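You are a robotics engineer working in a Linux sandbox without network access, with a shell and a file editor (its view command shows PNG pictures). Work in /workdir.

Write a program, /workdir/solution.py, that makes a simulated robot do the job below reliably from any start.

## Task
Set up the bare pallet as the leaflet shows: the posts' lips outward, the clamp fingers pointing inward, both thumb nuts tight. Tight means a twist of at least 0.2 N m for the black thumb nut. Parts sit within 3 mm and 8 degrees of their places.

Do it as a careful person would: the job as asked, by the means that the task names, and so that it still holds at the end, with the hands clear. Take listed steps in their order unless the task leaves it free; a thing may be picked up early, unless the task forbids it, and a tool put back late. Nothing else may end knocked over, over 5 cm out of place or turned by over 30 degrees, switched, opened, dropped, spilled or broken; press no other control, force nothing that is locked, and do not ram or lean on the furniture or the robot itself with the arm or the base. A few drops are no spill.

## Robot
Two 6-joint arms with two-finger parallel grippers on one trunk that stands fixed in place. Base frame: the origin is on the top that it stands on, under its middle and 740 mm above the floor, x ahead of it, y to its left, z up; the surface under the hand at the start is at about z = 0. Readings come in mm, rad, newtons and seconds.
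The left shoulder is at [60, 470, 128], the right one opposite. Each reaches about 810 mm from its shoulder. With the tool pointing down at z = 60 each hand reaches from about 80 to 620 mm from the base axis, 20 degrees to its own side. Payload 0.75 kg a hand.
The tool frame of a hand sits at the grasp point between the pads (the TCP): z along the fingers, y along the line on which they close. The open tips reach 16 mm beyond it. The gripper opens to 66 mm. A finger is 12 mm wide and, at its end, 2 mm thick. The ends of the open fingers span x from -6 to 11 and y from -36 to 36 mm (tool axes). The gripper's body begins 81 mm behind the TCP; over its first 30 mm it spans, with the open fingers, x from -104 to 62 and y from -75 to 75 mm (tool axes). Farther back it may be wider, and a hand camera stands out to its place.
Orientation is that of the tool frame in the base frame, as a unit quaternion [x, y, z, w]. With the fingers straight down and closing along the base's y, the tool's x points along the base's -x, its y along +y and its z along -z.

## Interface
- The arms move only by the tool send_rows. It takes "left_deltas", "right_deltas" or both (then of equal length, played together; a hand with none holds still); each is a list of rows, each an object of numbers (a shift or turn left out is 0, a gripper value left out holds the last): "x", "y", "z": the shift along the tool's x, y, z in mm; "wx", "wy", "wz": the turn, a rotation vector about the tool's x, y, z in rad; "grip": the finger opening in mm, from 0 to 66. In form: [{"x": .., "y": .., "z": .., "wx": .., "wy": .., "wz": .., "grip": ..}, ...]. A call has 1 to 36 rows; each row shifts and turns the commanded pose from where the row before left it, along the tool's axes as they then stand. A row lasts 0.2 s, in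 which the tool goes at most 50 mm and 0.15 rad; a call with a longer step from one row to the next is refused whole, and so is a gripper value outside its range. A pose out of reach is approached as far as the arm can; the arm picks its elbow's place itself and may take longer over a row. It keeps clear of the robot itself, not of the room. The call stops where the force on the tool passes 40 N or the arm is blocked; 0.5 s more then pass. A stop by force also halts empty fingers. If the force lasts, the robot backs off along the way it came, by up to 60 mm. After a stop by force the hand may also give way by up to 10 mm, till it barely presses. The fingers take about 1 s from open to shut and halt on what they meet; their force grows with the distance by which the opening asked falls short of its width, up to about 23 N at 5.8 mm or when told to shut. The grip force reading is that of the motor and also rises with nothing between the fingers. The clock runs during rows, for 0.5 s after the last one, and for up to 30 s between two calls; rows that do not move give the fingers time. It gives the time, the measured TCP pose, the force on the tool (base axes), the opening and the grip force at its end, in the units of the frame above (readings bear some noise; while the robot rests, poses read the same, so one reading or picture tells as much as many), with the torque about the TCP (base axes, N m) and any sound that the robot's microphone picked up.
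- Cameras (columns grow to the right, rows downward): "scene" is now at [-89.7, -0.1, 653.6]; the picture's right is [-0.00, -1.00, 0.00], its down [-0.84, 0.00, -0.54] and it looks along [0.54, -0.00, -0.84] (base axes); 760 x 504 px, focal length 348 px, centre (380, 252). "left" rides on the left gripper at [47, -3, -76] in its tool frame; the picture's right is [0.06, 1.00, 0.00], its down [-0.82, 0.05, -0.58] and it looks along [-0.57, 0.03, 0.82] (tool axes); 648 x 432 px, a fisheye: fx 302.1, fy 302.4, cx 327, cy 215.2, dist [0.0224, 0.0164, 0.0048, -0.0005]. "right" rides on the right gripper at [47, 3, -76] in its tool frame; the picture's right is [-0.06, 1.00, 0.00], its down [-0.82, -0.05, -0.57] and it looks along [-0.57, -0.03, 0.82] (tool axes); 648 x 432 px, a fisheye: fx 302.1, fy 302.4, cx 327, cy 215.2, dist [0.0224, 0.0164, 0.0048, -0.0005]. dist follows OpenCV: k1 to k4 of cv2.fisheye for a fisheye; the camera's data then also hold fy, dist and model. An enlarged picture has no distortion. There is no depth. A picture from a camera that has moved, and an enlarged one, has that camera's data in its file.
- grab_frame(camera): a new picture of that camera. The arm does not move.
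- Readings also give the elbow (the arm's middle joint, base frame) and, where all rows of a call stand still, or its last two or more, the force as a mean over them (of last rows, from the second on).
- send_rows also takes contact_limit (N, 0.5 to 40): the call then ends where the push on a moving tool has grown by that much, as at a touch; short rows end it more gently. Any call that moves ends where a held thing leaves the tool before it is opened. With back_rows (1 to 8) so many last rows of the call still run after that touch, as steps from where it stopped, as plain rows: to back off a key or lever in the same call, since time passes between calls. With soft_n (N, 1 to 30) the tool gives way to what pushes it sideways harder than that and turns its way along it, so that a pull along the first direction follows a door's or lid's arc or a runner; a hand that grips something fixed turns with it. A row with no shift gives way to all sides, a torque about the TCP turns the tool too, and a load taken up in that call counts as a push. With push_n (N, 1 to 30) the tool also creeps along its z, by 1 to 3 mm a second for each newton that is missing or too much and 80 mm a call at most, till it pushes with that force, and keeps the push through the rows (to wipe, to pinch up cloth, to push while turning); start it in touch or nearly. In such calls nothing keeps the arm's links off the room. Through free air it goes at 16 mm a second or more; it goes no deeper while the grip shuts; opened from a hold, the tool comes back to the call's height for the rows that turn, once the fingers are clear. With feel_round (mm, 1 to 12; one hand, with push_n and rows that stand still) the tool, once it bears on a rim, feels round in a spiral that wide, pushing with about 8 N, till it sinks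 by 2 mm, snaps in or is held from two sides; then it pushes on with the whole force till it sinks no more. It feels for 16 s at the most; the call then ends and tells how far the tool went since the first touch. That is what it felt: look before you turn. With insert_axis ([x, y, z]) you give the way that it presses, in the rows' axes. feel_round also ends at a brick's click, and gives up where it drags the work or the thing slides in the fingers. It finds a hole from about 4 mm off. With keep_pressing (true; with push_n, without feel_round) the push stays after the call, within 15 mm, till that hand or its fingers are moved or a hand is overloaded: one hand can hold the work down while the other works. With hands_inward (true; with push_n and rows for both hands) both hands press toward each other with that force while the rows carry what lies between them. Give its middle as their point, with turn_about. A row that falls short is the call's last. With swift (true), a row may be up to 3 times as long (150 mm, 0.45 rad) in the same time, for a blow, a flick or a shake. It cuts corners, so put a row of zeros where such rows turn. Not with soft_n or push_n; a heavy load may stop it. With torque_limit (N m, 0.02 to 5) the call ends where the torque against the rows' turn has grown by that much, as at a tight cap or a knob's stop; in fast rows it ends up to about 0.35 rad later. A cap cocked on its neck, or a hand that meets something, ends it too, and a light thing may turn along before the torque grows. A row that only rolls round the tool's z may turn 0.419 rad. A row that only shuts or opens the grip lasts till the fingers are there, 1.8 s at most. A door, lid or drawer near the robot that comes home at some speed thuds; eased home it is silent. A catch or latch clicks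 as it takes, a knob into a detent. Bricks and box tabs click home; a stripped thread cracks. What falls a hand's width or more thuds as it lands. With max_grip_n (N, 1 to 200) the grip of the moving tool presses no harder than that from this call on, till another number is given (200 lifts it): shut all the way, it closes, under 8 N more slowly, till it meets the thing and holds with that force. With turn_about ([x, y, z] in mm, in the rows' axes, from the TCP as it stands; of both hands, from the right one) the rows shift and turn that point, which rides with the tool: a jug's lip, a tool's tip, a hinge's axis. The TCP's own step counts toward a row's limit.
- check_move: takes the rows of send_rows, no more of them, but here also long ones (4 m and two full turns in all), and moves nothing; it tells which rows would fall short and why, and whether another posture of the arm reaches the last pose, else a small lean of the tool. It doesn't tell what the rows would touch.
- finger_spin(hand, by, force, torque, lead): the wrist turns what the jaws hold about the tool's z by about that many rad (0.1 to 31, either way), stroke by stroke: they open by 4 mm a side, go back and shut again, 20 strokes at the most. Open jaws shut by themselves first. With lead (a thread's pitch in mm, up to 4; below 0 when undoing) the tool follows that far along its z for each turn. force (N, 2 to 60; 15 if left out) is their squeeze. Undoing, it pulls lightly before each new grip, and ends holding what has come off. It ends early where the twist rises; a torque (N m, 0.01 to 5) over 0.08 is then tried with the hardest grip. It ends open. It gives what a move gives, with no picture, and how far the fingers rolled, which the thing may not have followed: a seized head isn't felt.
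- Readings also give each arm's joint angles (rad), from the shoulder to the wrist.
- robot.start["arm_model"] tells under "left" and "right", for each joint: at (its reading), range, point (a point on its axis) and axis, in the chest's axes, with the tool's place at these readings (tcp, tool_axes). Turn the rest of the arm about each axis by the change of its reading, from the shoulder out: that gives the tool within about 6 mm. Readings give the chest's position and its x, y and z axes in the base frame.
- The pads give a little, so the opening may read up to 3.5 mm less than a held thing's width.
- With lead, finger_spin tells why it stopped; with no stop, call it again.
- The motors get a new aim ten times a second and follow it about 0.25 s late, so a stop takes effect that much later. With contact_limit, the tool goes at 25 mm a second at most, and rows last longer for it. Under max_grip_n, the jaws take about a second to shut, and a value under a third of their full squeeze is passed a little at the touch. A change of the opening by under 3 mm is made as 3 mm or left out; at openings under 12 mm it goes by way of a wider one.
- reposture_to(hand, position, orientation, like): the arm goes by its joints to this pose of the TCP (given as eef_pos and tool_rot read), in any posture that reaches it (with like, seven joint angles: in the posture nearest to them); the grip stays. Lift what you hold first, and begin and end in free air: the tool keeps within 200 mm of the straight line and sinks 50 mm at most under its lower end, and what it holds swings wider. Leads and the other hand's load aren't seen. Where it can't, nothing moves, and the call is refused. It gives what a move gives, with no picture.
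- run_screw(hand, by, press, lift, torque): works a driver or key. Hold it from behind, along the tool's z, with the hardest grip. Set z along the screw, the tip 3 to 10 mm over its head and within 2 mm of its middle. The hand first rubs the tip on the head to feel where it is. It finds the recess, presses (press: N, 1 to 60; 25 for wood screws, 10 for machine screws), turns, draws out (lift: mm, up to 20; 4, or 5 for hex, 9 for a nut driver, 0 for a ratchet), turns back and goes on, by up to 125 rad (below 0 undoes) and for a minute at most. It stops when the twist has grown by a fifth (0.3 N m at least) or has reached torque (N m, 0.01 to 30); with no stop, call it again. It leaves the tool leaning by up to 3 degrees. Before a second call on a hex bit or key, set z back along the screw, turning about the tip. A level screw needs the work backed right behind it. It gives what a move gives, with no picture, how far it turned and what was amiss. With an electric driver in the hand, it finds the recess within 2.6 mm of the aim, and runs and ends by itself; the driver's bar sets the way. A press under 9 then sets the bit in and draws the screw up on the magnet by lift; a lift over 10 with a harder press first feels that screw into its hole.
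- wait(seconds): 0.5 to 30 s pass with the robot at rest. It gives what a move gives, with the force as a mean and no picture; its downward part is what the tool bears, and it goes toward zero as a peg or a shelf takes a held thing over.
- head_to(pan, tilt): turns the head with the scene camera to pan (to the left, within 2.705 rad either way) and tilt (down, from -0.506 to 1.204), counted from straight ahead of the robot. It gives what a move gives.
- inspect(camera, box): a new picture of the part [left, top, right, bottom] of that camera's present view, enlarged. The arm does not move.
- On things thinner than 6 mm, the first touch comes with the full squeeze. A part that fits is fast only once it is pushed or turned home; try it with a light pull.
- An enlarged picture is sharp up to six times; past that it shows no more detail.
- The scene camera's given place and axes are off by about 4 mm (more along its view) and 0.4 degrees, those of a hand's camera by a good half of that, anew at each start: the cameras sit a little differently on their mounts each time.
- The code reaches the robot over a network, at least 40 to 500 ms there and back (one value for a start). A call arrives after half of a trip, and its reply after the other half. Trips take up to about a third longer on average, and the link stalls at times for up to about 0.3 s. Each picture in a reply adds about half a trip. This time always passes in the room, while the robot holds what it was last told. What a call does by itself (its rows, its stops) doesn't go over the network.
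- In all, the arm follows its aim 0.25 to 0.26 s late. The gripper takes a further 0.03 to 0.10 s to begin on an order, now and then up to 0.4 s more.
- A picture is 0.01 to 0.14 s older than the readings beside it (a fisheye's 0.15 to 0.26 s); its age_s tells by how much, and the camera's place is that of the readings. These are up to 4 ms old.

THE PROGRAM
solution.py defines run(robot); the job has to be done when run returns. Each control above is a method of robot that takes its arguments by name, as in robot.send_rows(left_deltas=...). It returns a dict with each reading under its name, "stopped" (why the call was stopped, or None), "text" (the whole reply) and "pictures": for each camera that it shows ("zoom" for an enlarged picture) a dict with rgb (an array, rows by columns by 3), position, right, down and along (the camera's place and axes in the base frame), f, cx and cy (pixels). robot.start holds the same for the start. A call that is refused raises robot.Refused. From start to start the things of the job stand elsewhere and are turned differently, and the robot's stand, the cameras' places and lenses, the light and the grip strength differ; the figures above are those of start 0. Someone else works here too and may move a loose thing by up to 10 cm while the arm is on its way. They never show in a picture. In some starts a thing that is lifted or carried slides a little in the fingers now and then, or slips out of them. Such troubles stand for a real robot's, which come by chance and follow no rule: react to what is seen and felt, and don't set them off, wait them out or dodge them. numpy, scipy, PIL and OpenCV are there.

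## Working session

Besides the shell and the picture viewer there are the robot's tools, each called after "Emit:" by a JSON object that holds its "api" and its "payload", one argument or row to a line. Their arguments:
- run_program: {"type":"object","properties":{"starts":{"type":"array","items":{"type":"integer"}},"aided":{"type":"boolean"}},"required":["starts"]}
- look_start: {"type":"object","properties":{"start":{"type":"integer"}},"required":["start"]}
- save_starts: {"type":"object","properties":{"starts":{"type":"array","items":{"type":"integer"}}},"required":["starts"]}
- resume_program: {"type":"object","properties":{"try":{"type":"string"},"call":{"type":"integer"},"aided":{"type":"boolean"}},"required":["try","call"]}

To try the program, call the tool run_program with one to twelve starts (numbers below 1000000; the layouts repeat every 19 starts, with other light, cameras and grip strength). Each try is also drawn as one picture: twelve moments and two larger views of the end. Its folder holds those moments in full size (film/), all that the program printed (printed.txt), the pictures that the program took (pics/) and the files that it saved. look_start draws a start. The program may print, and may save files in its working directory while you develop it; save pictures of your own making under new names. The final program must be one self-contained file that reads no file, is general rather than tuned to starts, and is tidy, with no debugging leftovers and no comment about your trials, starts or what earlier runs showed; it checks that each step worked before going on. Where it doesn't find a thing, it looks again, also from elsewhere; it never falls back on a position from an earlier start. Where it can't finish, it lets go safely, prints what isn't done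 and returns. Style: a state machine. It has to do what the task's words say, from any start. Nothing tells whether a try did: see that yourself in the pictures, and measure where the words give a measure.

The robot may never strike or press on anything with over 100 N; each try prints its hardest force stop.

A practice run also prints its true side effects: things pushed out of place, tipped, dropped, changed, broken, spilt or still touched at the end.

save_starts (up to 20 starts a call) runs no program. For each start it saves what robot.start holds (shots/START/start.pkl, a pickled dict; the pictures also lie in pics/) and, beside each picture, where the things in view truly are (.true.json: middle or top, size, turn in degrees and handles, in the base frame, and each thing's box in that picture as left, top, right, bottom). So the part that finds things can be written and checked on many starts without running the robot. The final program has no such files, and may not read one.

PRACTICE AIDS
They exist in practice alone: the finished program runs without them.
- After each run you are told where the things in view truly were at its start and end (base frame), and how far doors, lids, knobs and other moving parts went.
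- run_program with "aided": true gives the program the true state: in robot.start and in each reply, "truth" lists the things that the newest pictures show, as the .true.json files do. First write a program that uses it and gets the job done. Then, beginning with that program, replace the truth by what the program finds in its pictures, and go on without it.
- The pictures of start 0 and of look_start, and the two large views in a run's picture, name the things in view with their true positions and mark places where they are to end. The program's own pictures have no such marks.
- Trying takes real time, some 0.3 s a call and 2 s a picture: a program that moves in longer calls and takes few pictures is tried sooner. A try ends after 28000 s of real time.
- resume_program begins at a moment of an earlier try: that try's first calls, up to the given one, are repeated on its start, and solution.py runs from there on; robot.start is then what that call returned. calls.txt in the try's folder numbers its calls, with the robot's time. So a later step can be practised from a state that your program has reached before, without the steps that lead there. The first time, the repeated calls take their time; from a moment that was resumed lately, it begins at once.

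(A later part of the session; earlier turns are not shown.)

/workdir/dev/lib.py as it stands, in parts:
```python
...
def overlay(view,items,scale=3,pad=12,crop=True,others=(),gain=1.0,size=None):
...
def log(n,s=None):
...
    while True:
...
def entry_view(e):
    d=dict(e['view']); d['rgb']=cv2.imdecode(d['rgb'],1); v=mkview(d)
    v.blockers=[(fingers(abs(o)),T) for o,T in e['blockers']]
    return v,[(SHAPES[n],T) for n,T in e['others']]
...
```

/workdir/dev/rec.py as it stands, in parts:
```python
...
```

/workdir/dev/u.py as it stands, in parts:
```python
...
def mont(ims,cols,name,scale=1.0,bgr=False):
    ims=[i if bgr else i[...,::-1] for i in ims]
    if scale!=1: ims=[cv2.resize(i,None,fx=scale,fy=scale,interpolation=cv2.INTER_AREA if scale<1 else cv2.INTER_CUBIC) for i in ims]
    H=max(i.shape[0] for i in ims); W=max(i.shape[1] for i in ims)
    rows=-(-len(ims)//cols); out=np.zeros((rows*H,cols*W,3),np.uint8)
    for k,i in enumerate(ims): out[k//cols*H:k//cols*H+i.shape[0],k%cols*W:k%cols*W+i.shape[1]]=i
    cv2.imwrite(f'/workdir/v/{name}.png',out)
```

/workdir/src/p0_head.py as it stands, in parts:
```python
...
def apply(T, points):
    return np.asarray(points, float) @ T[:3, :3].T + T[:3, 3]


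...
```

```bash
        costs = leans + strain(arm.joints_for(hands)) + 0.3 * (arm is not self.arm)
        return hands[costs.argmin()], costs.min()

    def reach_nut(self):
        """Puts the open fingers round the nut."""
        self.arm = arm = min(self.rig.arms, key=lambda arm: self.nut_hand(arm)[1])
        hand, cost = self.nut_hand(arm)
        if not np.isfinite(cost):
            raise Trouble('no hand reaches the thumb nut')
        trace('nut', arm.name, hand[:3, 3], 'lean %.1f' % (math.acos(min(1, -hand[2, 2])) / DEG))  #DBG
        self.park(but=arm)
        self.travel(arm, arm.raised(hand, 30), NUT_OPENING, dither=2)
        self.sight_pallet()
        self.grasp = inv(self.bench.pallet) @ hand
        self.centre_on_nut()
        return State.RUN_DOWN

    def off_nut(self):
        return self.arm.pose[:3, 3] - (self.bench.pallet @ self.grasp)[:3, 3]

    def centre_on_nut(self):
        for attempt in range(5):
            self.arm.glide(self.bench.pallet @ self.grasp, 8, dither=2)
            self.sight_pallet()
            off = self.off_nut()
            trace('centre', off)  #DBG
            if norm(off[:2]) < 1.2 + 0.3 * attempt and abs(off[2]) < 2.0:
                return
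        raise Trouble('the hand does not come to rest at the thumb nut')

    def roll_to(self, angle, step, **options):
        """Rolls the wrist to that angle from its middle, clockwise as seen from the arm."""
        return self.arm.roll(angle + self.arm.side * self.arm.joints[5], step, **options)

    def run_down(self):
        """Spins the nut down its stud, stroke by stroke, till it meets the clamp finger."""
        arm = self.arm
        for _ in range(14):
            self.roll_to(-STROKE, 0.4)
            arm.set_grip(0)
            if abs(arm.opening - NUT.width) > 5:
                raise Trouble('the fingers did not close on the thumb nut')
            stopped = self.roll_to(STROKE, 0.3, torque_limit=0.15)['stopped']
            trace('stroke', self.off_nut(), '%.2f' % arm.joints[5], arm.reading('wrist_torque'), arm.reading('contact_force'), arm.opening, stopped and stopped[:60])  #DBG
            arm.set_grip(NUT_OPENING)
            if stopped or norm(self.off_nut()) > 2.5:
                self.roll_to(0, 0.4)
                self.centre_on_nut()
            if stopped and self.nut_height() < 1.5:
                return State.TIGHTEN
        raise Trouble('the thumb nut does not run down')

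    def nut_height(self):
        thing, seat = self.thing, self.bench.pallet @ self.thing.seat
        T = self.sight(self.picture_of(thing.pose, 6), [thing.pose], spread(1 * DEG, [0.5, 0.5, 5]), 6)
        if T is None:
            raise Trouble('the thumb nut does not show on its stud')
        thing.pose = lifted(seat, T[2, 3] - seat[2, 3])
        trace('nut height', '%.1f' % (T[2, 3] - seat[2, 3]))  #DBG
        return T[2, 3] - seat[2, 3]

    def twist(self):
        """Rolls on by a small step; returns the torque against it."""
        if self.arm.roll(0.04, 0.025)['stopped']:
            raise Trouble('the wrist was stopped')
        return -np.dot(self.arm.reading('wrist_torque'), self.arm.pose[:3, 2])

    def tighten(self):
        """Turns the nut on in small steps till it resists with the torque wanted."""
        arm = self.arm
        self.roll_to(-0.6, 0.3)
        free = [self.twist() for _ in range(6)]
        friction = np.mean(free[1:])
        arm.set_grip(0)
        torques = [0.0]
        while len(torques) < 40 and torques[-1] < TIGHT and not max(torques) > max(TIGHT_ENOUGH, torques[-1] + 0.12):
            torques.append(self.twist() - friction)
        trace('tighten', '%.2f' % friction, np.array(torques), arm.opening, arm.reading('finger_force'))  #DBG
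        arm.relax()
        arm.set_grip(NUT_OPENING)
        arm.glide(arm.raised(arm.pose, 25), 8)
        self.thing.tight = np.sort(torques)[-2:].mean() > TIGHT_ENOUGH
        if not self.thing.tight:
            raise Trouble('the thumb nut is not tight yet')
        self.thing.pose = self.bench.pallet @ self.thing.seat
        print(f'thumb nut tightened to {max(torques):.2f} N m')
        return State.SURVEY

    # ---- the end, and troubles

    def verify(self):
        """Checks all seats once more from the head, and from a hand where that leaves a doubt."""
        view = self.rig.panorama()
        self.bench.survey(view)
        for self.thing in [thing for thing in self.bench.things if thing.seat is not None]:
            trace('verify', self.thing.kind.name, '%.2f' % self.bench.presence(view, self.thing))  #DBG
            if self.bench.presence(view, self.thing) < 0.4:
                self.arm = arm = min(self.rig.arms, key=lambda arm: norm(arm.shoulder - self.thing.middle))
                self.park(but=arm)
                outward = self.thing.middle - apply(self.bench.pallet, PALLET.middle)
                hand = pointing_down(self.thing.middle, math.atan2(-outward[1], -outward[0]))
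                self.travel(arm, arm.raised(hand, 75), WIDE_OPEN)
                self.check_seat()
        self.park()
        return State.DONE

    def recover(self):
        """Gets the hand clear, with the part if that is still in it."""
        arm, thing = self.arm, self.thing
        arm.relax()
        if self.held is not None and self.has_lost_grip():
            thing.held = None
            self.bench.things.remove(thing)
        if self.held is None and thing is not None and arm.opening < thing.kind.width + 8:
            arm.set_grip(thing.kind.width + 12)
        lowest = arm.pose[2, 3] - TIP if self.held is None else apply(arm.pose @ self.held, thing.kind.shape.corners)[:, 2].min()
        rise = PALLET_TOP + STUD_TOP + 10 - lowest
        if rise > 0:
            arm.glide(lifted(arm.pose, min(rise, RISE + 15)), 8)
        return State.SURVEY if len(self.calibrated) == 2 else State.PREPARE

    def give_up(self):
        """Puts down what the hand holds, and parks the arms."""
        if self.held is not None and not self.has_lost_grip():
            self.place = self.planner.put(self.arm, self.held, seat=False) or Place(self.thing.pose)
            self.travel(self.arm, lifted(self.place.pose, 30) @ inv(self.held))
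            self.arm.press_down(20, 3)
            self.let_go()
        self.park()
        return State.DONE


def run(robot):
    Job(robot).run()
EOF
python3 - <<'EOF'
def sub(f, a, b, n=1):
    s=open(f).read(); assert s.count(a)>=1, (f,a); open(f,'w').write(s.replace(a,b) if n==0 else s.replace(a,b,n))
sub('p5_plan.py',"""        self.arms, self.bench, self.thing, self.kind = arms, bench, thing, thing.kind
""","""        self.arms, self.bench, self.thing, self.kind, self.gap = arms, bench, thing, thing.kind, gap
""")
sub('p5_plan.py',"def best_place(self, arm, grasps, spent):","def best_place(self, arm, grasps, spent, seat=True):")
sub('p5_plan.py',"for kind_of_place in ('seats', 'stages'):","for kind_of_place in ('seats', 'stages') if seat else ('stages',):")
sub('p5_plan.py',"def put(self, arm, held):","def put(self, arm, held, seat=True):")
sub('p5_plan.py',"for S in spins]]), np.zeros(1))","for S in spins]]), np.zeros(1), seat)")
sub('p4_survey.py',"""            fit = fit_shape(thing.kind.shape, [view], thing.pose, spread([0.5 * DEG, 0.5 * DEG, 3 * DEG], [3, 3, 0.5]),
                            others=self.others(thing), reach=5)
            if merit(fit) < 0.5:
                self.things.remove(thing)
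        self.search(spots)
        return True
""","""            if self.presence(view, thing) < 0.5:
                self.things.remove(thing)
        self.search(spots)
        return True

    def presence(self, view, thing):
        \"\"\"How clearly the view shows the thing where it is thought to be.\"\"\"
        near = spread([0.5 * DEG, 0.5 * DEG, 3 * DEG], [3, 3, 0.5])
        return merit(fit_shape(thing.kind.shape, [view], thing.pose, near, others=self.others(thing)))
""")
sub('p4_survey.py',"""                self.pallet = fit.pose
                for thing in self.things:
                    thing.pose = thing.pose if thing.seat is None else self.pallet @ thing.seat
""","""                for thing in self.things:
                    thing.pose = thing.pose if thing.seat is None else fit.pose @ inv(self.pallet) @ thing.pose
                self.pallet = fit.pose
""")
EOF
cd ../dev; cat > rec.py <<'EOF'

# ---- recorder (development only)
import pickle, time, traceback, os, glob, resource
np.set_printoptions(precision=1, suppress=True, linewidth=200)
LOG, REPLIES, SNAPS, STATE = [], [], {}, dict(n=0, t=0.0, truth=None, t0=time.time())
ALL_KINDS = {k.name: k for k in (BLOCK, *PARTS)}
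def d6(A, B):
    t = twist_between(A, B, A[:3, 3]); return np.r_[t[3:], t[:3] / DEG]
def seat_no(kind, seat): return None if seat is None else [s is seat for s in kind.seats].index(True)
def snapshot(job, state):
    b, arms = job.bench, job.rig.arms
    return pickle.dumps(dict(state=state.name, arms=[{k: getattr(a, k) for k in ('errors', 'doubt', 'joints', 'aim', 'mount', 'read_mount', 'settled')} for a in arms],
        readings={k: v for k, v in job.rig.readings.items() if k not in ('pictures', 'truth')},
        bench={k: getattr(b, k) for k in ('pallet', 'head_camera', 'leaflet', 'wall')}, refuted=[(k.name, p) for k, p in b.refuted],
        things=[(t.kind.name, t.pose, seat_no(t.kind, t.seat), t.held, t.tight) for t in b.things], calibrated=[arms.index(a) for a in job.calibrated],
        setbacks={k and k.name: v for k, v in job.setbacks.items()}, shunned={k.name: [(arms.index(a), h) for a, h in v] for k, v in job.shunned.items()},
        arm=arms.index(job.arm), thing=b.things.index(job.thing) if job.thing in b.things else None, grasp=job.grasp, gap=job.planner and job.planner.gap,
        place=job.place and (job.place.pose, [(k.name, seat_no(k, job.place.seat)) for k in PARTS if any(s is job.place.seat for s in k.seats)])))
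def restore(job, blob):
    s = pickle.loads(blob); b, arms = job.bench, job.rig.arms
    for a, d in zip(arms, s['arms']): vars(a).update(d)
    vars(b).update(s['bench']); b.refuted = [(ALL_KINDS[k], p) for k, p in s['refuted']]
    b.things = [Thing(ALL_KINDS[k], T, None if i is None else ALL_KINDS[k].seats[i], h, t) for k, T, i, h, t in s['things']]
    job.calibrated = [arms[i] for i in s['calibrated']]; job.arm = arms[s['arm']]; job.grasp = s['grasp']
    for k, v in s['shunned'].items(): job.shunned[ALL_KINDS[k]] = [(arms[i], h) for i, h in v]
    if s['thing'] is not None:
        job.thing = b.things[s['thing']]
        if s['gap']: job.planner = Planner(arms, b, job.thing, s['gap'])
    if s['place']: job.place = Place(s['place'][0], *[ALL_KINDS[k].seats[i] for k, i in s['place'][1]])
    return State[s['state']]
def trace(*words, view=None, others=(), job=None, **extra):
    with np.printoptions(precision=2 if words[0] in ('tighten', 'stroke', 'place') else 1):
        line = '%d %.0f %s' % (STATE['n'], STATE['t'], ' '.join(str(w) for w in words).replace('np.float64', ''))
    with open('trace.txt', 'a') as f: f.write(line + '\n')
    if job is not None:
        SNAPS.setdefault(STATE['n'], snapshot(*job)); WATCH(*job)
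    if view is not None:
        extra['view'] = dict(rgb=cv2.imencode('.jpg', np.asarray(view.rgb, np.uint8), [1, 92])[1], pose=view.pose, read=view.read, focal=view.focal, centre=view.centre, bend=view.bend)
        names = {id(k.shape): k.name for k in (BLOCK, *PARTS)}
        extra['others'] = [(names.get(id(s), 'pallet'), T) for s, T in others]
        extra['blockers'] = [(s.solids[3].corners[4:, 1].max() * -2, T) for s, T in view.blockers]
    with open('log.pkl', 'ab') as f: pickle.dump(dict(line=line, tag=words[0], n=STATE['n'], truth=STATE['truth'], **extra), f)
class Recorder:
    def __init__(self, robot): self.robot, self.start, self.Refused = robot, robot.start, robot.Refused
    def __getattr__(self, name):
        def call(**k):
            STATE['n'] += 1
            try: r = getattr(self.robot, name)(**k)
            except self.Refused as e: REPLIES.append((name, k, str(e))); raise
            STATE['t'] = r.get('time_s', STATE['t']); STATE['truth'] = r.get('truth') or STATE['truth']
            REPLIES.append((name, k, {a: ({c: {x: y for x, y in p.items() if x != 'rgb'} for c, p in b.items()} if a == 'pictures' else b) for a, b in r.items() if a != 'truth'}))
            snd = [l for l in r['text'].split('\n') if 'sound' in l or 'heard' in l or 'microph' in l]
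            if snd: trace('SOUND', snd)
            return r
        return call
HOOK = lambda job: None
WATCH = lambda job, state: None
RESUME = None
class Enough(Exception): pass
_print = print
def print(*a, **k):
    if 'fitted' not in str(a[0]): _print(*[str(x)[:600] for x in a], **k)
def run(robot):
    try:
        rec, state = Recorder(robot), State.PREPARE
        if RESUME:
            blob = pickle.load(open(f'/workdir/runs/{RESUME[0]}/snaps.pkl', 'rb'))[RESUME[1]]
            rec.start = {**pickle.loads(blob)['readings'], **robot.start}; STATE['n'] = RESUME[1]
        job = Job(rec)
        if RESUME: state = restore(job, blob)
        job.run(HOOK(job) or state)
    except Enough: pass
    except Exception: print(traceback.format_exc()[-600:])
    finally:
        print('real %.0f cpu %.0f mem %.0f' % (time.time() - STATE['t0'], time.process_time(), resource.getrusage(0).ru_maxrss / 1024))
        pickle.dump(SNAPS, open('snaps.pkl', 'wb'))
        pickle.dump(({a: b for a, b in robot.start.items() if a != 'pictures'}, REPLIES), open('replies.pkl', 'wb'))
EOF
python3 - <<'EOF'
s=open('lib.py').read()
s=s.replace("def log(n,s=None): return pickle.load(open(rundir(n,s)+'/log.pkl','rb'))","""def log(n,s=None):
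    f=open(rundir(n,s)+'/log.pkl','rb'); L=[]
    while True:
        try: x=pickle.load(f)
        except EOFError: return L
        L+= x if isinstance(x,list) else [x]""")
open('lib.py','w').write(s)
EOF
./mk.sh rec.py; cat c6.py; df -h /workdir | tail -1; du -sh /workdir/runs/020_start22 /workdir/runs
```

```text
1953 ../solution.py
import lib,sys
from lib import *
def draw(v,B,extra=()):
    im=np.clip(v.image,0,255).astype('u1').copy()
    for sh,T in B.others()+B.robot+[(LEAFLET,B.leaflet)]*(B.leaflet is not None):
        e=sh.edges(apply(inv(T),v.eye))
        for p in v.project(apply(T,e.points)): 
            if abs(p).max()<5000: cv2.circle(im,(int(p[0]*16),int(p[1]*16)),14,(255,0,255),-1,cv2.LINE_AA,4)
    for p in v.project([[B.wall,y,0] for y in range(-600,600,20)]): cv2.circle(im,(int(p[0]),int(p[1])),2,(0,255,0),-1)
    for px,m in extra: cv2.putText(im,'%.2f'%m,(int(px[0])+12,int(px[1])),0,.6,(255,255,0) if m>.5 else (0,255,255),2)
    return im
if __name__=='__main__':
  ims=[]
  for s in map(int,sys.argv[1:]):
    v,_=panos(19,s); B=Bench([(60,470,128),(60,-470,128)]); lib.DEBUG=[]
    t=time.time(); ok=B.survey(v); t=time.time()-t
    print('START',s,ok,'%.1fs'%t,len(lib.DEBUG),'seeds; wall',round(B.wall),'leaf',None if B.leaflet is None else B.leaflet[:2,3].round(),'missing',[k.name for k in (BLOCK,*PARTS) if B.missing(k)])
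    T=truth_of(s); off=np.median([th.middle-min(T,key=lambda t:norm(np.array(t['centre'])-th.middle))['centre'] for th in B.things],0); n=0; ex=[]; errs=[]
    for px,fits in lib.DEBUG:
        if not fits: ex.append((px,0)); continue
        fits=sorted(fits,key=lambda f:-f[0]); m,th,f=fits[0]; ex.append((px,m))
        if th.kind is BLOCK and m>.6: continue
        tt=min(T,key=lambda t:norm(np.array(t['centre'])-th.middle)); d=th.middle-tt['centre']-off; k=NAME.get(tt['name'],tt['name'])
        dy=wrapped(math.atan2(th.pose[1,0],th.pose[0,0])-math.atan2(*truth_pose(tt)[1::-1,0]))/DEG if k in SHAPES and not th.kind.round and not tt['tilt'] else 0
        riv=[g for g in fits if g[1].kind is not th.kind or (norm(rotvec(g[1].pose[:3,:3].T@th.pose[:3,:3]))>.5 and not (th.kind.round and g[1].pose[:3,2]@th.pose[:3,2]>.9))]
        good=k==th.kind.name and norm(d)<6 and abs(dy)<10 and (th.pose[2,2]>.9)==(not tt['tilt'])
        if good: errs.append(norm(d))
        if (not good and m>.4) or good and (m<.62 or (riv and riv[0][0]>m-.03)):
            n+=1
            if n<6: print('  ','ok ' if good else 'BAD',px,th.kind.name,'%.2f'%m,'%d/%d %d/%d'%(f.count,f.total,f.faint_count,f.faint_total),'up %.1f'%th.pose[2,2],k,d.round(),round(dy),'| rival','%s %.2f up %.1f'%(riv[0][1].kind.name,riv[0][0],riv[0][1].pose[2,2]) if riv else '')
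    print('   off',off,'max err %.1f'%max(errs))
    ims.append(draw(v,B,ex))
  mont(ims[:4],min(2,len(ims)),'t0',1 if len(ims)==1 else .5)
/dev/vda        252G  2.7G   79G   4% /
154M	/workdir/runs/020_start22
1.1G	/workdir/runs
```

Emit:
{"api": "run_program", "payload": {
  "starts": [19,20,21,23,25,28],
  "aided": true
}}

```text
start 19: the program ran to its end; ended at 200 s after 180 calls; force stops 0; side effects: none; picture: runs/022_start19/film.png
truly, at the start (base frame, mm): tall corner post middle [376.0, 460.0, 37.0], turned 118.0 degrees; tall corner post middle [568.0, 224.0, 37.0], turned 7.0 degrees; short corner post middle [192.0, 40.0, 28.0], turned 78.0 degrees; short corner post middle [206.0, -27.0, 28.0], turned 26.0 degrees; rest pad middle [175.0, 152.0, 14.0], turned -9.0 degrees; locating pin middle [240.0, 270.0, 38.0], turned -100.0 degrees; rest pad middle [522.0, 206.0, 21.0], turned 103.0 degrees; locating pin middle [230.0, 209.0, 38.0], turned -100.0 degrees; spacer sleeve middle [521.0, -118.0, 18.0], turned 180.0 degrees; clamp finger middle [188.0, -147.0, 6.0], turned 19.0 degrees; spacer sleeve middle [153.0, -280.0, 18.0], turned -5.0 degrees; clamp finger middle [409.0, -250.0, 6.0], turned -148.0 degrees; black thumb nut middle [238.0, -310.0, 8.0], turned 60.0 degrees; black thumb nut middle [345.0, -286.0, 8.0], turned 21.0 degrees; bare pallet middle [390.0, 10.0, 47.0], turned -90.0 degrees; post block middle [455.0, 305.0, 11.0], turned -90.0 degrees
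truly, at the end (base frame, mm): tall corner post middle [376.0, 460.0, 37.0], turned 118.0 degrees; tall corner post middle [568.0, 224.0, 37.0], turned 7.0 degrees; short corner post middle [192.0, 40.0, 28.0], turned 78.0 degrees; short corner post middle [206.0, -27.0, 28.0], turned 26.0 degrees; rest pad middle [175.0, 152.0, 14.0], turned -9.0 degrees; locating pin middle [240.0, 270.0, 38.0], turned -100.0 degrees; rest pad middle [390.0, 105.0, 37.0], turned 47.0 degrees; locating pin middle [230.0, 209.0, 38.0], turned -100.0 degrees; spacer sleeve middle [521.0, -118.0, 18.0], turned 180.0 degrees; clamp finger middle [188.0, -147.0, 6.0], turned 19.0 degrees; spacer sleeve middle [153.0, -280.0, 18.0], turned -5.0 degrees; clamp finger middle [409.0, -250.0, 6.0], turned -148.0 degrees; black thumb nut middle [238.0, -310.0, 8.0], turned 60.0 degrees; black thumb nut middle [345.0, -286.0, 8.0], turned 21.0 degrees; post block middle [455.0, 305.0, 11.0], turned -90.0 degrees; pin block middle [205.0, 245.0, 11.0], turned -100.0 degrees
plan: no hand can get at the rest pad
plan: no hand can get at the rest pad
plan: no hand can get at the rest pad
plan: no hand can get at the rest pad
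plan: no hand can get at the rest pad
plan: no hand can get at the rest pad
plan: no hand can get at the rest pad
plan: no hand can get at the rest pad
plan: no hand can get at the rest pad
plan: no hand can get at the rest pad
plan: no hand can get at the rest pad
plan: no hand can get at the rest pad
plan: no hand can get at the rest pad
plan: no hand can get at the rest pad
plan: no hand can get at the rest pad
plan: no hand can get at the rest pad
plan: no hand can get at the rest pad
Not done: rest pad, locating pin, tall post, short post, spacer sleeve, clamp finger, thumb nut
real 257 cpu 66 mem 358

start 20: the program ran to its end; ended at 2311 s after 1054 calls; force stops 0; side effects: none; picture: runs/022_start20/film.png
truly, at the start (base frame, mm): tall corner post middle [542.0, 189.0, 37.0], turned -44.0 degrees; tall corner post middle [178.0, 184.0, 37.0], turned 145.0 degrees; short corner post middle [581.0, 250.0, 28.0], turned -125.0 degrees; short corner post middle [530.0, -53.0, 28.0], turned 73.0 degrees; rest pad middle [227.0, 282.0, 21.0], turned -3.0 degrees; locating pin middle [331.0, 336.0, 38.0], turned -90.0 degrees; rest pad middle [238.0, 113.0, 21.0], turned 56.0 degrees; locating pin middle [331.0, 274.0, 38.0], turned -90.0 degrees; spacer sleeve middle [273.0, -308.0, 18.0], turned -19.0 degrees; clamp finger middle [133.0, -91.0, 6.0], turned -52.0 degrees; spacer sleeve middle [554.0, -412.0, 18.0], turned 20.0 degrees; clamp finger middle [348.0, -375.0, 6.0], turned -159.0 degrees; black thumb nut middle [428.0, -220.0, 8.0], turned 141.0 degrees; black thumb nut middle [235.0, -143.0, 8.0], turned 118.0 degrees; pin block middle [300.0, 305.0, 11.0], turned -90.0 degrees; post block middle [455.0, 305.0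, 11.0], turned -90.0 degrees
truly, at the end (base frame, mm): tall corner post middle [442.0, 170.0, 53.0], turned -90.0 degrees; tall corner post middle [337.0, 170.0, 53.0], turned -90.0 degrees; short corner post middle [338.0, -65.0, 44.0], turned 90.0 degrees; short corner post middle [442.0, -65.0, 44.0], turned 90.0 degrees; rest pad middle [390.0, -15.0, 37.0], turned 69.0 degrees; locating pin middle [332.0, 110.0, 48.0], turned -112.0 degrees; rest pad middle [390.0, 105.0, 37.0], turned 71.0 degrees; locating pin middle [448.0, -10.0, 48.0], turned -111.0 degrees; spacer sleeve middle [450.0, 45.0, 50.0], turned 100.0 degrees; clamp finger middle [337.0, 46.0, 74.0], turned 90.0 degrees; spacer sleeve middle [330.0, 45.0, 50.0], turned 46.0 degrees; clamp finger middle [442.0, 46.0, 74.0], turned -94.0 degrees; black thumb nut middle [330.0, 45.0, 87.0], turned 145.0 degrees; black thumb nut middle [450.0, 45.0, 87.0], turned 125.0 degrees; pin block middle [300.0, 305.0, 11.0], turned -90.0 degrees; post block middle [455.0, 305.0, 11.0], turned -90.0 degrees
insert: the rest pad does not go home
insert: the rest pad does not go home
insert: the rest pad does not go home
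insert: the rest pad does not go home
insert: the rest pad does not go home
insert: the rest pad does not go home
insert: the spacer sleeve does not go home
release: the spacer sleeve does not sit in its seat
approach: the spacer sleeve is not where it was seen
thumb nut tightened to 0.45 N m
run_down: the hand does not come to rest at the thumb nut
reach_nut: the hand does not come to rest at the thumb nut
reach_nut: the hand does not come to rest at the thumb nut
run_down: the hand does not come to rest at the thumb nut
thumb nut tightened to 0.46 N m
The pallet is set up.
real 2129 cpu 82 mem 377

start 21: the program ran to its end; ended at 736 s after 433 calls; force stops 0; side effects: none; picture: runs/022_start21/film.png
truly, at the start (base frame, mm): tall corner post middle [91.0, 31.0, 37.0], turned -90.0 degrees; tall corner post middle [152.0, 59.0, 37.0], turned -92.0 degrees; short corner post middle [462.0, 71.0, 28.0], turned 19.0 degrees; short corner post middle [487.0, -43.0, 28.0], turned -7.0 degrees; rest pad middle [201.0, -36.0, 21.0], turned 92.0 degrees; locating pin middle [282.0, 215.0, 38.0], turned -98.0 degrees; rest pad middle [254.0, 288.0, 21.0], turned -179.0 degrees; locating pin middle [273.0, 154.0, 38.0], turned -98.0 degrees; spacer sleeve middle [384.0, -452.0, 18.0], turned 99.0 degrees; clamp finger middle [317.0, -357.0, 6.0], turned 0.0 degrees; spacer sleeve middle [220.0, -90.0, 18.0], turned 117.0 degrees; clamp finger middle [183.0, -171.0, 6.0], turned -35.0 degrees; black thumb nut middle [473.0, -237.0, 8.0], turned -90.0 degrees; black thumb nut middle [545.0, -354.0, 8.0], turned 78.0 degrees; bare pallet middle [340.0, -90.0, 47.0], turned -90.0 degrees; post block middle [405.0, 205.0, 11.0], turned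 -90.0 degrees
truly, at the end (base frame, mm): tall corner post middle [102.0, 181.0, 37.0], turned -151.0 degrees; tall corner post middle [288.0, 70.0, 53.0], turned -90.0 degrees; short corner post middle [462.0, 71.0, 28.0], turned 19.0 degrees; short corner post middle [487.0, -43.0, 28.0], turned -7.0 degrees; rest pad middle [340.0, -115.0, 37.0], turned 72.0 degrees; locating pin middle [282.0, 10.0, 48.0], turned -113.0 degrees; rest pad middle [340.0, 5.0, 37.0], turned 97.0 degrees; locating pin middle [398.0, -110.0, 48.0], turned -134.0 degrees; spacer sleeve middle [384.0, -452.0, 18.0], turned 99.0 degrees; clamp finger middle [317.0, -357.0, 6.0], turned 0.0 degrees; spacer sleeve middle [220.0, -90.0, 18.0], turned 117.0 degrees; clamp finger middle [183.0, -171.0, 6.0], turned -35.0 degrees; black thumb nut middle [473.0, -237.0, 8.0], turned -90.0 degrees; black thumb nut middle [545.0, -354.0, 8.0], turned 78.0 degrees; post block middle [405.0, 205.0, 11.0], turned -90.0 degrees; pin block middle [247.0, 189.0, 11.0], turned -98.0 degrees
align: the pallet does not show where it should be
align: the pallet does not show where it should be
align: the pallet does not show where it should be
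align: the pallet does not show where it should be
align: the pallet does not show where it should be
align: the pallet does not show where it should be
align: the pallet does not show where it should be
align: the pallet does not show where it should be
align: the pallet does not show where it should be
align: the pallet does not show where it should be
align: the pallet does not show where it should be
align: the pallet does not show where it should be
align: the pallet does not show where it should be
align: the pallet does not show where it should be
align: the pallet does not show where it should be
align: the pallet does not show where it should be
align: the pallet does not show where it should be
Not done: tall post, short post, spacer sleeve, clamp finger, thumb nut
real 654 cpu 56 mem 358

start 23: the program ran to its end; ended at 2319 s after 878 calls; force stops 0; side effects: none; picture: runs/022_start23/film.png
truly, at the start (base frame, mm): tall corner post middle [457.0, 449.0, 37.0], turned -48.0 degrees; tall corner post middle [510.0, 228.0, 37.0], turned -42.0 degrees; short corner post middle [196.0, 178.0, 28.0], turned 34.0 degrees; short corner post middle [550.0, 436.0, 28.0], turned -81.0 degrees; rest pad middle [100.0, 68.0, 21.0], turned 170.0 degrees; locating pin middle [347.0, 332.0, 38.0], turned -85.0 degrees; rest pad middle [385.0, 426.0, 21.0], turned -29.0 degrees; locating pin middle [352.0, 270.0, 38.0], turned -85.0 degrees; spacer sleeve middle [256.0, 38.0, 18.0], turned 131.0 degrees; clamp finger middle [337.0, -388.0, 6.0], turned 115.0 degrees; clamp finger middle [630.0, -155.0, 6.0], turned 59.0 degrees; black thumb nut middle [536.0, -179.0, 8.0], turned 8.0 degrees; black thumb nut middle [266.0, -34.0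, 8.0], turned 7.0 degrees; bare pallet middle [390.0, 10.0, 47.0], turned -90.0 degrees; pin block middle [319.0, 298.0, 11.0], turned -85.0 degrees; post block middle [455.0, 305.0, 11.0], turned -90.0 degrees
truly, at the end (base frame, mm): tall corner post middle [442.0, 169.0, 53.0], turned -90.0 degrees; tall corner post middle [337.0, 170.0, 53.0], turned -90.0 degrees; short corner post middle [337.0, -65.0, 44.0], turned 90.0 degrees; short corner post middle [206.0, -158.0, 28.0], turned 63.0 degrees; rest pad middle [389.0, -15.0, 37.0], turned 101.0 degrees; locating pin middle [332.0, 110.0, 48.0], turned -113.0 degrees; rest pad middle [390.0, 105.0, 37.0], turned -60.0 degrees; locating pin middle [447.0, -10.0, 48.0], turned -116.0 degrees; spacer sleeve middle [256.0, 38.0, 18.0], turned 131.0 degrees; clamp finger middle [337.0, -388.0, 6.0], turned 115.0 degrees; spacer sleeve middle [558.0, -363.0, 18.0], turned 157.0 degrees; clamp finger middle [630.0, -155.0, 6.0], turned 59.0 degrees; black thumb nut middle [536.0, -179.0, 8.0], turned 8.0 degrees; black thumb nut middle [266.0, -34.0, 8.0], turned 7.0 degrees; pin block middle [318.0, 298.0, 11.0], turned -85.0 degrees; post block middle [455.0, 305.0, 11.0], turned -90.0 degrees
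insert: the rest pad does not go home
insert: the rest pad does not go home
insert: the rest pad does not go home
insert: the rest pad does not go home
insert: the rest pad does not go home
insert: the rest pad does not go home
insert: the rest pad does not go home
insert: the short post does not go home
insert: the short post does not go home
insert: the short post does not go home
insert: the short post does not go home
insert: the short post does not go home
align: the short post does not line up with its seat
insert: the short post does not go home
insert: the short post does not go home
insert: the short post does not go home
insert: the short post does not go home
insert: the short post does not go home
insert: the short post does not go home
insert: the short post does not go home
insert: the short post does not go home
insert: the short post does not go home
Not done: short post, spacer sleeve, clamp finger, thumb nut
real 2580 cpu 93 mem 368

start 25: the program ran to its end; ended at 652 s after 395 calls; force stops 0; side effects: none; picture: runs/022_start25/film.png
truly, at the start (base frame, mm): tall corner post middle [510.0, 267.0, 37.0], turned -122.0 degrees; tall corner post middle [495.0, 121.0, 37.0], turned -61.0 degrees; short corner post middle [508.0, 342.0, 13.0], turned 115.0 degrees; short corner post middle [194.0, 32.0, 28.0], turned 62.0 degrees; rest pad middle [121.0, 85.0, 21.0], turned -111.0 degrees; locating pin middle [289.0, 302.0, 38.0], turned -90.0 degrees; rest pad middle [95.0, 205.0, 21.0], turned -69.0 degrees; locating pin middle [290.0, 240.0, 38.0], turned -90.0 degrees; spacer sleeve middle [229.0, -369.0, 18.0], turned 72.0 degrees; clamp finger middle [135.0, -25.0, 6.0], turned 163.0 degrees; spacer sleeve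 middle [66.0, -58.0, 18.0], turned 56.0 degrees; clamp finger middle [439.0, -271.0, 6.0], turned 78.0 degrees; black thumb nut middle [122.0, -201.0, 8.0], turned -167.0 degrees; black thumb nut middle [217.0, -433.0, 8.0], turned -47.0 degrees; post block middle [395.0, 282.0, 11.0], turned -86.0 degrees; pin block middle [259.0, 271.0, 11.0], turned -90.0 degrees
truly, at the end (base frame, mm): tall corner post middle [288.0, 120.0, 53.0], turned -90.0 degrees; tall corner post middle [392.0, 120.0, 53.0], turned -90.0 degrees; short corner post middle [508.0, 342.0, 13.0], turned 115.0 degrees; short corner post middle [288.0, -115.0, 44.0], turned 90.0 degrees; rest pad middle [340.0, -65.0, 37.0], turned 48.0 degrees; locating pin middle [282.0, 60.0, 48.0], turned -116.0 degrees; rest pad middle [340.0, 55.0, 37.0], turned -42.0 degrees; locating pin middle [398.0, -60.0, 48.0], turned 54.0 degrees; spacer sleeve middle [229.0, -369.0, 18.0], turned 72.0 degrees; clamp finger middle [135.0, -25.0, 6.0], turned 163.0 degrees; spacer sleeve middle [66.0, -58.0, 18.0], turned 56.0 degrees; clamp finger middle [439.0, -271.0, 6.0], turned 78.0 degrees; black thumb nut middle [122.0, -201.0, 8.0], turned -167.0 degrees; black thumb nut middle [217.0, -433.0, 8.0], turned -47.0 degrees; post block middle [395.0, 282.0, 11.0], turned -86.0 degrees; pin block middle [259.0, 271.0, 11.0], turned -90.0 degrees
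approach: the rest pad is not where it was seen
plan: no hand can get at the short post
plan: no hand can get at the short post
plan: no hand can get at the short post
plan: no hand can get at the short post
plan: no hand can get at the short post
plan: no hand can get at the short post
plan: no hand can get at the short post
plan: no hand can get at the short post
plan: no hand can get at the short post
plan: no hand can get at the short post
plan: no hand can get at the short post
plan: no hand can get at the short post
plan: no hand can get at the short post
plan: no hand can get at the short post
plan: no hand can get at the short post
plan: no hand can get at the short post
plan: no hand can get at the short post
Not done: short post, spacer sleeve, clamp finger, thumb nut
real 645 cpu 135 mem 365

start 28: the program ran to its end; ended at 1641 s after 923 calls; force stops 0; side effects: none; picture: runs/022_start28/film.png
truly, at the start (base frame, mm): tall corner post middle [538.0, 157.0, 37.0], turned 162.0 degrees; tall corner post middle [257.0, 64.0, 37.0], turned -148.0 degrees; short corner post middle [359.0, 403.0, 28.0], turned 40.0 degrees; short corner post middle [537.0, 39.0, 28.0], turned -117.0 degrees; rest pad middle [267.0, 133.0, 21.0], turned 159.0 degrees; locating pin middle [244.0, 334.0, 38.0], turned -88.0 degrees; rest pad middle [333.0, 325.0, 21.0], turned 90.0 degrees; locating pin middle [246.0, 272.0, 38.0], turned -88.0 degrees; spacer sleeve middle [220.0, -158.0, 18.0], turned -93.0 degrees; clamp finger middle [622.0, -377.0, 6.0], turned 105.0 degrees; spacer sleeve middle [270.0, -264.0, 18.0], turned 61.0 degrees; clamp finger middle [225.0, -89.0, 6.0], turned -128.0 degrees; black thumb nut middle [400.0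, -280.0, 8.0], turned 69.0 degrees; black thumb nut middle [207.0, -344.0, 8.0], turned -115.0 degrees; bare pallet middle [390.0, 10.0, 47.0], turned -90.0 degrees; pin block middle [214.0, 302.0, 11.0], turned -88.0 degrees
truly, at the end (base frame, mm): tall corner post middle [442.0, 170.0, 53.0], turned -90.0 degrees; tall corner post middle [338.0, 170.0, 53.0], turned -90.0 degrees; short corner post middle [338.0, -65.0, 44.0], turned 90.0 degrees; short corner post middle [442.0, -64.0, 44.0], turned 90.0 degrees; rest pad middle [390.0, -15.0, 37.0], turned -96.0 degrees; locating pin middle [448.0, -10.0, 48.0], turned -108.0 degrees; rest pad middle [390.0, 105.0, 37.0], turned 63.0 degrees; locating pin middle [332.0, 110.0, 48.0], turned -100.0 degrees; spacer sleeve middle [450.0, 46.0, 50.0], turned -18.0 degrees; clamp finger middle [443.0, 46.0, 74.0], turned -94.0 degrees; spacer sleeve middle [330.0, 46.0, 50.0], turned -136.0 degrees; clamp finger middle [337.0, 45.0, 74.0], turned 90.0 degrees; black thumb nut middle [330.0, 45.0, 87.0], turned 18.0 degrees; black thumb nut middle [450.0, 45.0, 87.0], turned -46.0 degrees; pin block middle [214.0, 302.0, 11.0], turned -88.0 degrees; post block middle [455.0, 305.0, 11.0], turned -90.0 degrees
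align: the locating pin does not line up with its seat
approach: the hand does not come to rest at the part
plan: no hand can get at the short post
thumb nut tightened to 0.43 N m
reach_nut: the hand does not come to rest at the thumb nut
run_down: the hand does not come to rest at the thumb nut
reach_nut: the hand does not come to rest at the thumb nut
reach_nut: the hand does not come to rest at the thumb nut
run_down: the hand does not come to rest at the thumb nut
thumb nut tightened to 0.37 N m
The pallet is set up.
real 1522 cpu 90 mem 372
```

```bash
cd /workdir/runs; sort -k2 -n /tmp/mon.txt | tail -2; grep -E "plan|place|align|insert|TROUBLE|seated" 022_start20/trace.txt | cut -c1-150 | head -44
```

```text
38 82 plan rest pad [233.8 107.9  15.9] up 1.00 left cost 0.0 tilt 0 11
45 104 place [385.41  98.96  32.  ] True tilt 1 [0.82 0.56 1.33 0.03 1.25 0.03]
51 116 align [-2.   0.4  1.8 -0.1  0.1  0.2] 2.0 0.2 [-0.8  7.2 -6.  -3.6 -1.2 -3.3]
54 120 align [ 0.7 -0.2  0.6  0.1 -0.2 -0.3] 0.8 0.3 [-1.7  5.7 -1.4  0.1 -4.6  0.1]
56 124 insert 6 [ 0.6 -0.3  0.2  0.2  0.  -0.4] [-1.2, 2.5, 4.8] None
61 132 seated 0.3 -0.1 0.2
68 138 plan rest pad [224.7 277.4  15.9] up 1.00 left cost 0.4 tilt 7 11
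75 159 place [384.72 -21.04  32.  ] True tilt 18 [0.87 0.77 1.   0.3  1.21 2.09]
82 173 align [-3.2 -0.2 -0.2 -0.1  0.2 -0. ] 3.3 0.2 [ -3.2   8.  -16.8  -4.1   8.8   0.9]
85 177 align [ 0.6 -0.8  5.5 -0.2 -0.4  0. ] 1.1 0.5 [ -3.9  14.7 -11.8  -1.8   5.7   0. ]
87 182 insert 6 [ 1.5 -1.9 15.2 -0.8 -0.5  0.2] [1.6, 0.3, 5.7] None
89 199 insert 8 [ 0.5 -1.4 15.4 -1.5 -0.7  0.3] [4.8, -4.8, 8.8] None
91 217 insert 11 [ 0.9 -2.3 15.3 -1.  -0.3  1.1] [0.2, 3.4, 12.3] None
91 217 TROUBLE the rest pad does not go home
100 227 place [384.7  -21.08  32.  ] True tilt 18 [0.87 0.77 1.   0.3  1.21 2.08]
107 244 align [-2.3 -0.9  1.3  0.2  0.6  0. ] 2.6 0.6 [-2.7  3.1 -1.9 -3.6 -0.7  1.5]
110 248 align [0.6 0.2 3.7 0.2 0.  0.2] 0.6 0.2 [-3.4  8.5  0.9  2.1 -3.4 -3.8]
112 252 insert 6 [ 1.3 -1.8 15.2 -0.6  0.   0.3] [-1.9, 2.2, 7.1] None
114 270 insert 8 [-0.7  1.  14.9 -1.2  0.1  0.9] [4.1, -5.7, 8.2] None
116 288 insert 11 [-1.9  2.5 14.9 -1.2 -0.3  0.3] [1.0, 1.0, 4.7] None
116 288 TROUBLE the rest pad does not go home
125 298 place [384.7  -21.11  32.  ] True tilt 18 [0.87 0.75 1.03 0.3  1.18 2.07]
132 315 align [-0.8 -1.6  1.7 -0.  -0.1  0.2] 1.8 0.1 [-4.   1.5  2.1  3.3  1.5 -8. ]
135 319 align [-0.1  0.2 -0.5 -0.1 -0.1 -0.1] 0.2 0.2 [-3.8  3.6 -4.   2.4  6.9 -3.7]
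137 323 insert 6 [ 0.3 -1.7 15.4 -0.8 -0.2 -0. ] [0.1, -0.9, 6.5] None
139 341 insert 8 [ 2.  -3.1 15.5 -1.1 -0.  -1.2] [-5.4, 6.9, 9.4] None
141 358 insert 11 [ 2.4 -1.  15.6 -0.9 -0.1 -0.8] [-2.2, 3.4, 4.6] None
141 358 TROUBLE the rest pad does not go home
150 369 place [384.7  -21.14  32.  ] True tilt 18 [0.87 0.75 1.03 0.3  1.18 2.06]
157 386 align [-0.4 -1.5  0.1 -0.4 -0.2  0.2] 1.7 0.4 [-1.7  2.3 -5.3 -2.8  9.8 -1.5]
160 390 align [-0.6 -0.5  0.8 -0.1 -0.3 -0.3] 0.7 0.3 [-3.3  4.2 -6.8 -1.8 10.9  2.5]
162 394 insert 6 [ 0.4 -2.1 15.4 -1.  -0.3 -0. ] [-0.7, 1.6, 4.2] None
164 412 insert 8 [ 0.2 -1.7 15.5 -1.1 -0.3  0.3] [-4.8, 5.7, 7.9] None
166 430 insert 11 [ 0.8 -2.8 15.6 -1.8 -1.   1. ] [5.5, -5.0, 9.3] None
166 430 TROUBLE the rest pad does not go home
175 440 place [384.69 -21.18  32.  ] True tilt 18 [0.87 0.76 1.02 0.3  1.19 2.06]
182 457 align [-2.  -1.7  1.4 -0.4 -0.  -0.3] 2.6 0.4 [-2.9  3.8 -3.5 -4.3  3.8  4.2]
185 461 align [ 1.1 -0.1  3.6 -0.2 -0.4  0.2] 1.2 0.4 [-2.5  8.6 -0.8 -1.3  2.1  1.4]
187 466 insert 6 [ 1.6 -2.2 15.4 -0.9 -0.5  0.3] [-0.5, 1.2, 7.4] None
189 483 insert 8 [ 2.6 -3.9 15.7 -1.4 -0.4  0.7] [0.4, 1.7, 12.2] None
191 501 insert 11 [ 2.7 -6.5 15.8 -1.6 -0.6  0.7] [-1.4, -0.4, 6.8] None
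191 501 TROUBLE the rest pad does not go home
200 511 place [384.71 -21.21  32.  ] True tilt 18 [0.87 0.76 1.02 0.3  1.19 2.06]
207 528 align [-1.8 -1.8  4.6 -0.2 -0.  -0.3] 2.6 0.2 [-3.6  2.8  9.2 -1.4 -9.8  0.4]sort: cannot read: /tmp/mon.txt: No such file or directory
```

```bash
cd /workdir/runs; grep -E "plan|place|insert|TROUBLE|seated" 022_start23/trace.txt | cut -c1-130 | awk 'NR<=16 || /short/ && ++n<3 || (NR>62 && NR<86)'
```

```text
41 92 plan rest pad [379.3 431.9  15.9] up 1.00 left cost 0.0 tilt 0 11
48 114 place [385.2  110.28  32.  ] True tilt 1 [0.82 0.54 1.37 0.05 1.2  0.11]
57 133 insert 6 [ 0.3 -0.5  0.  -0.   0.1  0. ] [-0.8, 2.7, 11.4] None
62 141 seated 0.4 -0.0 0.1
69 148 plan rest pad [95.9 72.3 15.9] up 1.00 right cost 0.0 tilt 0 11
77 174 place [385.51  -9.72  32.  ] True tilt 1 [0.91 0.81 0.89 0.08 1.4  0.62]
88 197 insert 6 [-0.1  0.5  6.1 -0.   0.2  0.2] [-1.9, -4.1, 2.5] None
90 215 insert 8 [-0.9  0.7  6.1 -0.3 -3.1 -0.6] [-4.8, -13.8, 14.7] None
92 230 insert 11 [-0.8  0.1  6.3  1.5 -4.4 -3.1] [-1.5, -2.0, -2.1] d): it sank and bears again, or is held fr
92 230 TROUBLE the rest pad does not go home
101 241 place [385.51  -9.71  32.  ] True tilt 1 [0.9  0.83 0.86 0.1  1.43 0.61]
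113 269 insert 6 [-0.1  0.6  6.3  0.2 -0.2  0.2] [-1.9, -4.8, 1.9] None
115 287 insert 8 [-1.   0.6  6.1 -0.2 -3.3 -1.1] [-8.7, -18.3, 11.7] None
117 303 insert 11 [-0.8 -0.1  6.   0.4 -4.1 -2. ] [-2.5, -2.9, -0.1] d): it sank and bears again, or is held fr
117 303 TROUBLE the rest pad does not go home
126 314 place [385.5   -9.69  32.  ] True tilt 3 [0.9  0.83 0.84 0.11 1.45 0.86]
398 980 plan short post [192.1 182.8  15.8] up 1.00 left cost 1.1 tilt 14 11
419 1033 insert 6 [ 0.4 -1.3 -0.8 -0.4 -0.2 -0.2] [-1.2, 5.7, 9.9] None
424 1042 seated 0.6 -1.2 0.6
431 1050 plan short post [545.2 441.9  15.8] up 1.00 left cost 10.2 tilt 1 11
439 1078 place [140.   0.  16.] False tilt 1 [ 1.39  0.54  1.43  0.06  1.14 -0.12]
455 1111 plan short post [138.7   0.2  16. ] up 1.00 right cost 0.1 tilt 0 11
465 1144 place [437.56 -59.52  32.  ] True tilt 2 [ 0.79  0.86  0.8   0.09  1.49 -0.81]
479 1171 insert 6 [ 0.1  0.9  6.6  0.5 -0.5 -0.2] [-1.8, -2.4, 4.2] None
481 1190 insert 8 [-0.4  1.1  6.5  0.2 -1.4  0.9] [6.0, 1.0, 5.4] None
483 1208 insert 11 [-0.8  0.5  6.4  0.5 -1.5 -0.4] [0.6, -3.5, 13.1] None
483 1208 TROUBLE the short post does not go home
492 1218 place [437.54 -59.51  32.  ] True tilt 2 [ 0.79  0.84  0.83  0.1   1.48 -0.81]
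504 1246 insert 6 [ 0.2  1.1  6.5  0.6 -0.5 -0. ] [-2.0, -2.7, 4.0] None
506 1264 insert 8 [-0.6  1.4  6.8  0.3 -1.5  0.1] [7.5, 3.5, 7.9] None
508 1282 insert 11 [-0.9  0.9  6.7  0.9 -2.  -0.4] [5.3, -2.6, 2.5] None
508 1282 TROUBLE the short post does not go home
517 1292 place [437.51 -59.51  32.  ] True tilt 2 [ 0.79  0.84  0.83  0.1   1.47 -0.81]
535 1329 insert 6 [ 0.2  1.2  6.6  0.5 -0.2  0. ] [-2.5, -2.5, 3.3] None
537 1347 insert 8 [-0.7  1.2  6.9 -0.2 -0.7 -0.7] [-0.2, -7.9, 13.9] None
539 1365 insert 11 [-0.9  0.6  6.9  0.7 -0.8  1.2] [3.0, 0.9, 4.5] None
539 1365 TROUBLE the short post does not go home
548 1376 place [437.05 -59.77  32.  ] True tilt 2 [ 0.79  0.83  0.85  0.1   1.46 -0.81]
560 1403 insert 6 [ 0.1  1.1  8.9  0.4 -0.3  0. ] [-2.5, -2.7, 2.3] None
562 1422 insert 8 [-0.6  1.4  6.4  0.2 -1.5 -1. ] [-2.8, -11.2, 14.3] None
```

```bash
cat > /tmp/a.py <<'EOF'
exec(open('/workdir/dev/lib.py').read())
L=log(22,20); M=log(22,23)
ims=[]
for LL,ns in ((L,(84,87,89,137)),(M,(88,479))):
  for e in LL:
    if e['n'] in ns and 'view' in e and e['tag']=='sight':
        v,o=entry_view(e); im=overlay(v,[(SHAPES[e['shape']],e['T'])],others=o,crop=False,size=400); cv2.putText(im,str(e['n']),(4,16),0,.6,(255,255,0),2); ims.append(im)
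        print(e['line']); print([ (t['name'],t['centre'],t.get('tilt')) for t in e['truth'] if 'pad' in t['name'] or 'pallet' in t['name']], apply(e['T'],SHAPES[e['shape']].middle))
for e in M:
    if e['n'] in (86,477) and 'view' in e: 
        v,o=entry_view(e); ims.append(overlay(v,[(SHAPES[e['shape']],e['T'])],others=o,crop=False,size=400))
    if e['tag']=='insert' and e['n'] in (88,479): print(e['text'][:700])
mont(ims,4,'a')
EOF
cd /workdir/dev; python3 /tmp/a.py
```

```text
84 177 sight 0.55 [ 0.   0.   0.1  0.1 -0.   0.1]
[('rest pad', [390.0, -19.0, 65.0], 12), ('rest pad', [390.0, 105.0, 37.0], 0), ('bare pallet', [390.0, 10.0, 47.0], 0)] [385.55 -21.8   63.69]
87 182 sight 0.66 [ 0.  -0.  -0.1 -0.  -0.1  0. ]
[('rest pad', [391.0, -20.0, 53.0], 12), ('rest pad', [390.0, 105.0, 37.0], 0), ('bare pallet', [390.0, 10.0, 47.0], 0)] [386.19 -22.85  52.18]
89 199 sight 0.66 [-0.1 -0.1  0.4 -0.1  0.   0.1]
[('rest pad', [390.0, -19.0, 53.0], 12), ('rest pad', [390.0, 105.0, 37.0], 0), ('bare pallet', [390.0, 10.0, 47.0], 0)] [385.19 -22.32  52.41]
137 323 sight 0.66 [ 0.  -0.  -0.1  0.   0.   0. ]
[('rest pad', [390.0, -20.0, 53.0], 12), ('rest pad', [390.0, 105.0, 37.0], 0), ('bare pallet', [390.0, 10.0, 47.0], 0)] [384.99 -22.74  52.38]
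88 197 sight 0.77 [-0.  -0.  -0.  -0.1  0.1  0. ]
[('rest pad', [390.0, -15.0, 43.0], 0), ('rest pad', [390.0, 105.0, 37.0], 0), ('bare pallet', [390.0, 10.0, 47.0], 0)] [385.4   -9.2   43.08]
479 1171 sight 0.83 [ 0.  0.  0.  0. -0. -0.]
[('rest pad', [390.0, -15.0, 37.0], 0), ('rest pad', [390.0, 105.0, 37.0], 0), ('bare pallet', [390.0, 10.0, 47.0], 0)] [437.51 -58.72  50.54]
time_s: 197.1
left_eef_pos: [333.2, 461.7, 222.8]
left_tool_rot: [-0.033, 0.999, -0.028, 0.024]
left_contact_force: [0.5, -0.3, 0.1]
left_mean force: [0.24, 0.11, -0.08]
left_wrist_torque: [0.01, 0.0, -0.02]
left_opening: 65.9
left_finger_force: 0.2
left_joint angles: [-0.01, -0.314, 0.0, 1.916, 0.056, 1.491, 0.052]
left_elbow: [24.0, 469.9, 432.1]
right_eef_pos: [394.7, -11.5, 52.1]
right_tool_rot: [-0.139, 0.989, 0.04, -0.016]
right_contact_force: [-1.9, -4.1, 2.5]
right_mean force: [-0.62, -1.87, 4.5]
right_wrist_torque: [-0.04, -0.06, 0.01]
right_opening: 26.5
right_finger_force: 28.3
right_joint angles: [0.911, 0.84, 0.0, 0.843, 0.082, 1.429, 0.623]
right_elbow: [221.2, -261.9, 284.2]
r
time_s: 1171.4
left_eef_pos: [333.8, 460.8, 218.0]
left_tool_rot: [-0.034, 0.999, -0.023, 0.014]
left_contact_force: [0.1, 0.0, 0.0]
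left_mean force: [0.18, -0.12, 0.07]
left_wrist_torque: [0.03, 0.03, -0.03]
left_opening: 65.9
left_finger_force: 0.0
left_joint angles: [0.002, -0.298, 0.0, 1.92, 0.045, 1.494, 0.066]
left_elbow: [29.0, 469.8, 432.1]
right_eef_pos: [439.7, -56.0, 51.4]
right_tool_rot: [0.71, -0.703, -0.039, -0.005]
right_contact_force: [-1.8, -2.4, 4.2]
right_mean force: [-0.19, -0.53, 4.5]
right_wrist_torque: [0.01, -0.12, -0.04]
right_opening: 24.9
right_finger_force: 28.5
right_joint angles: [0.801, 0.831, 0.0, 0.859, 0.079, 1.443, -0.792]
right_elbow: [242.1, -282.0, 285.9
```

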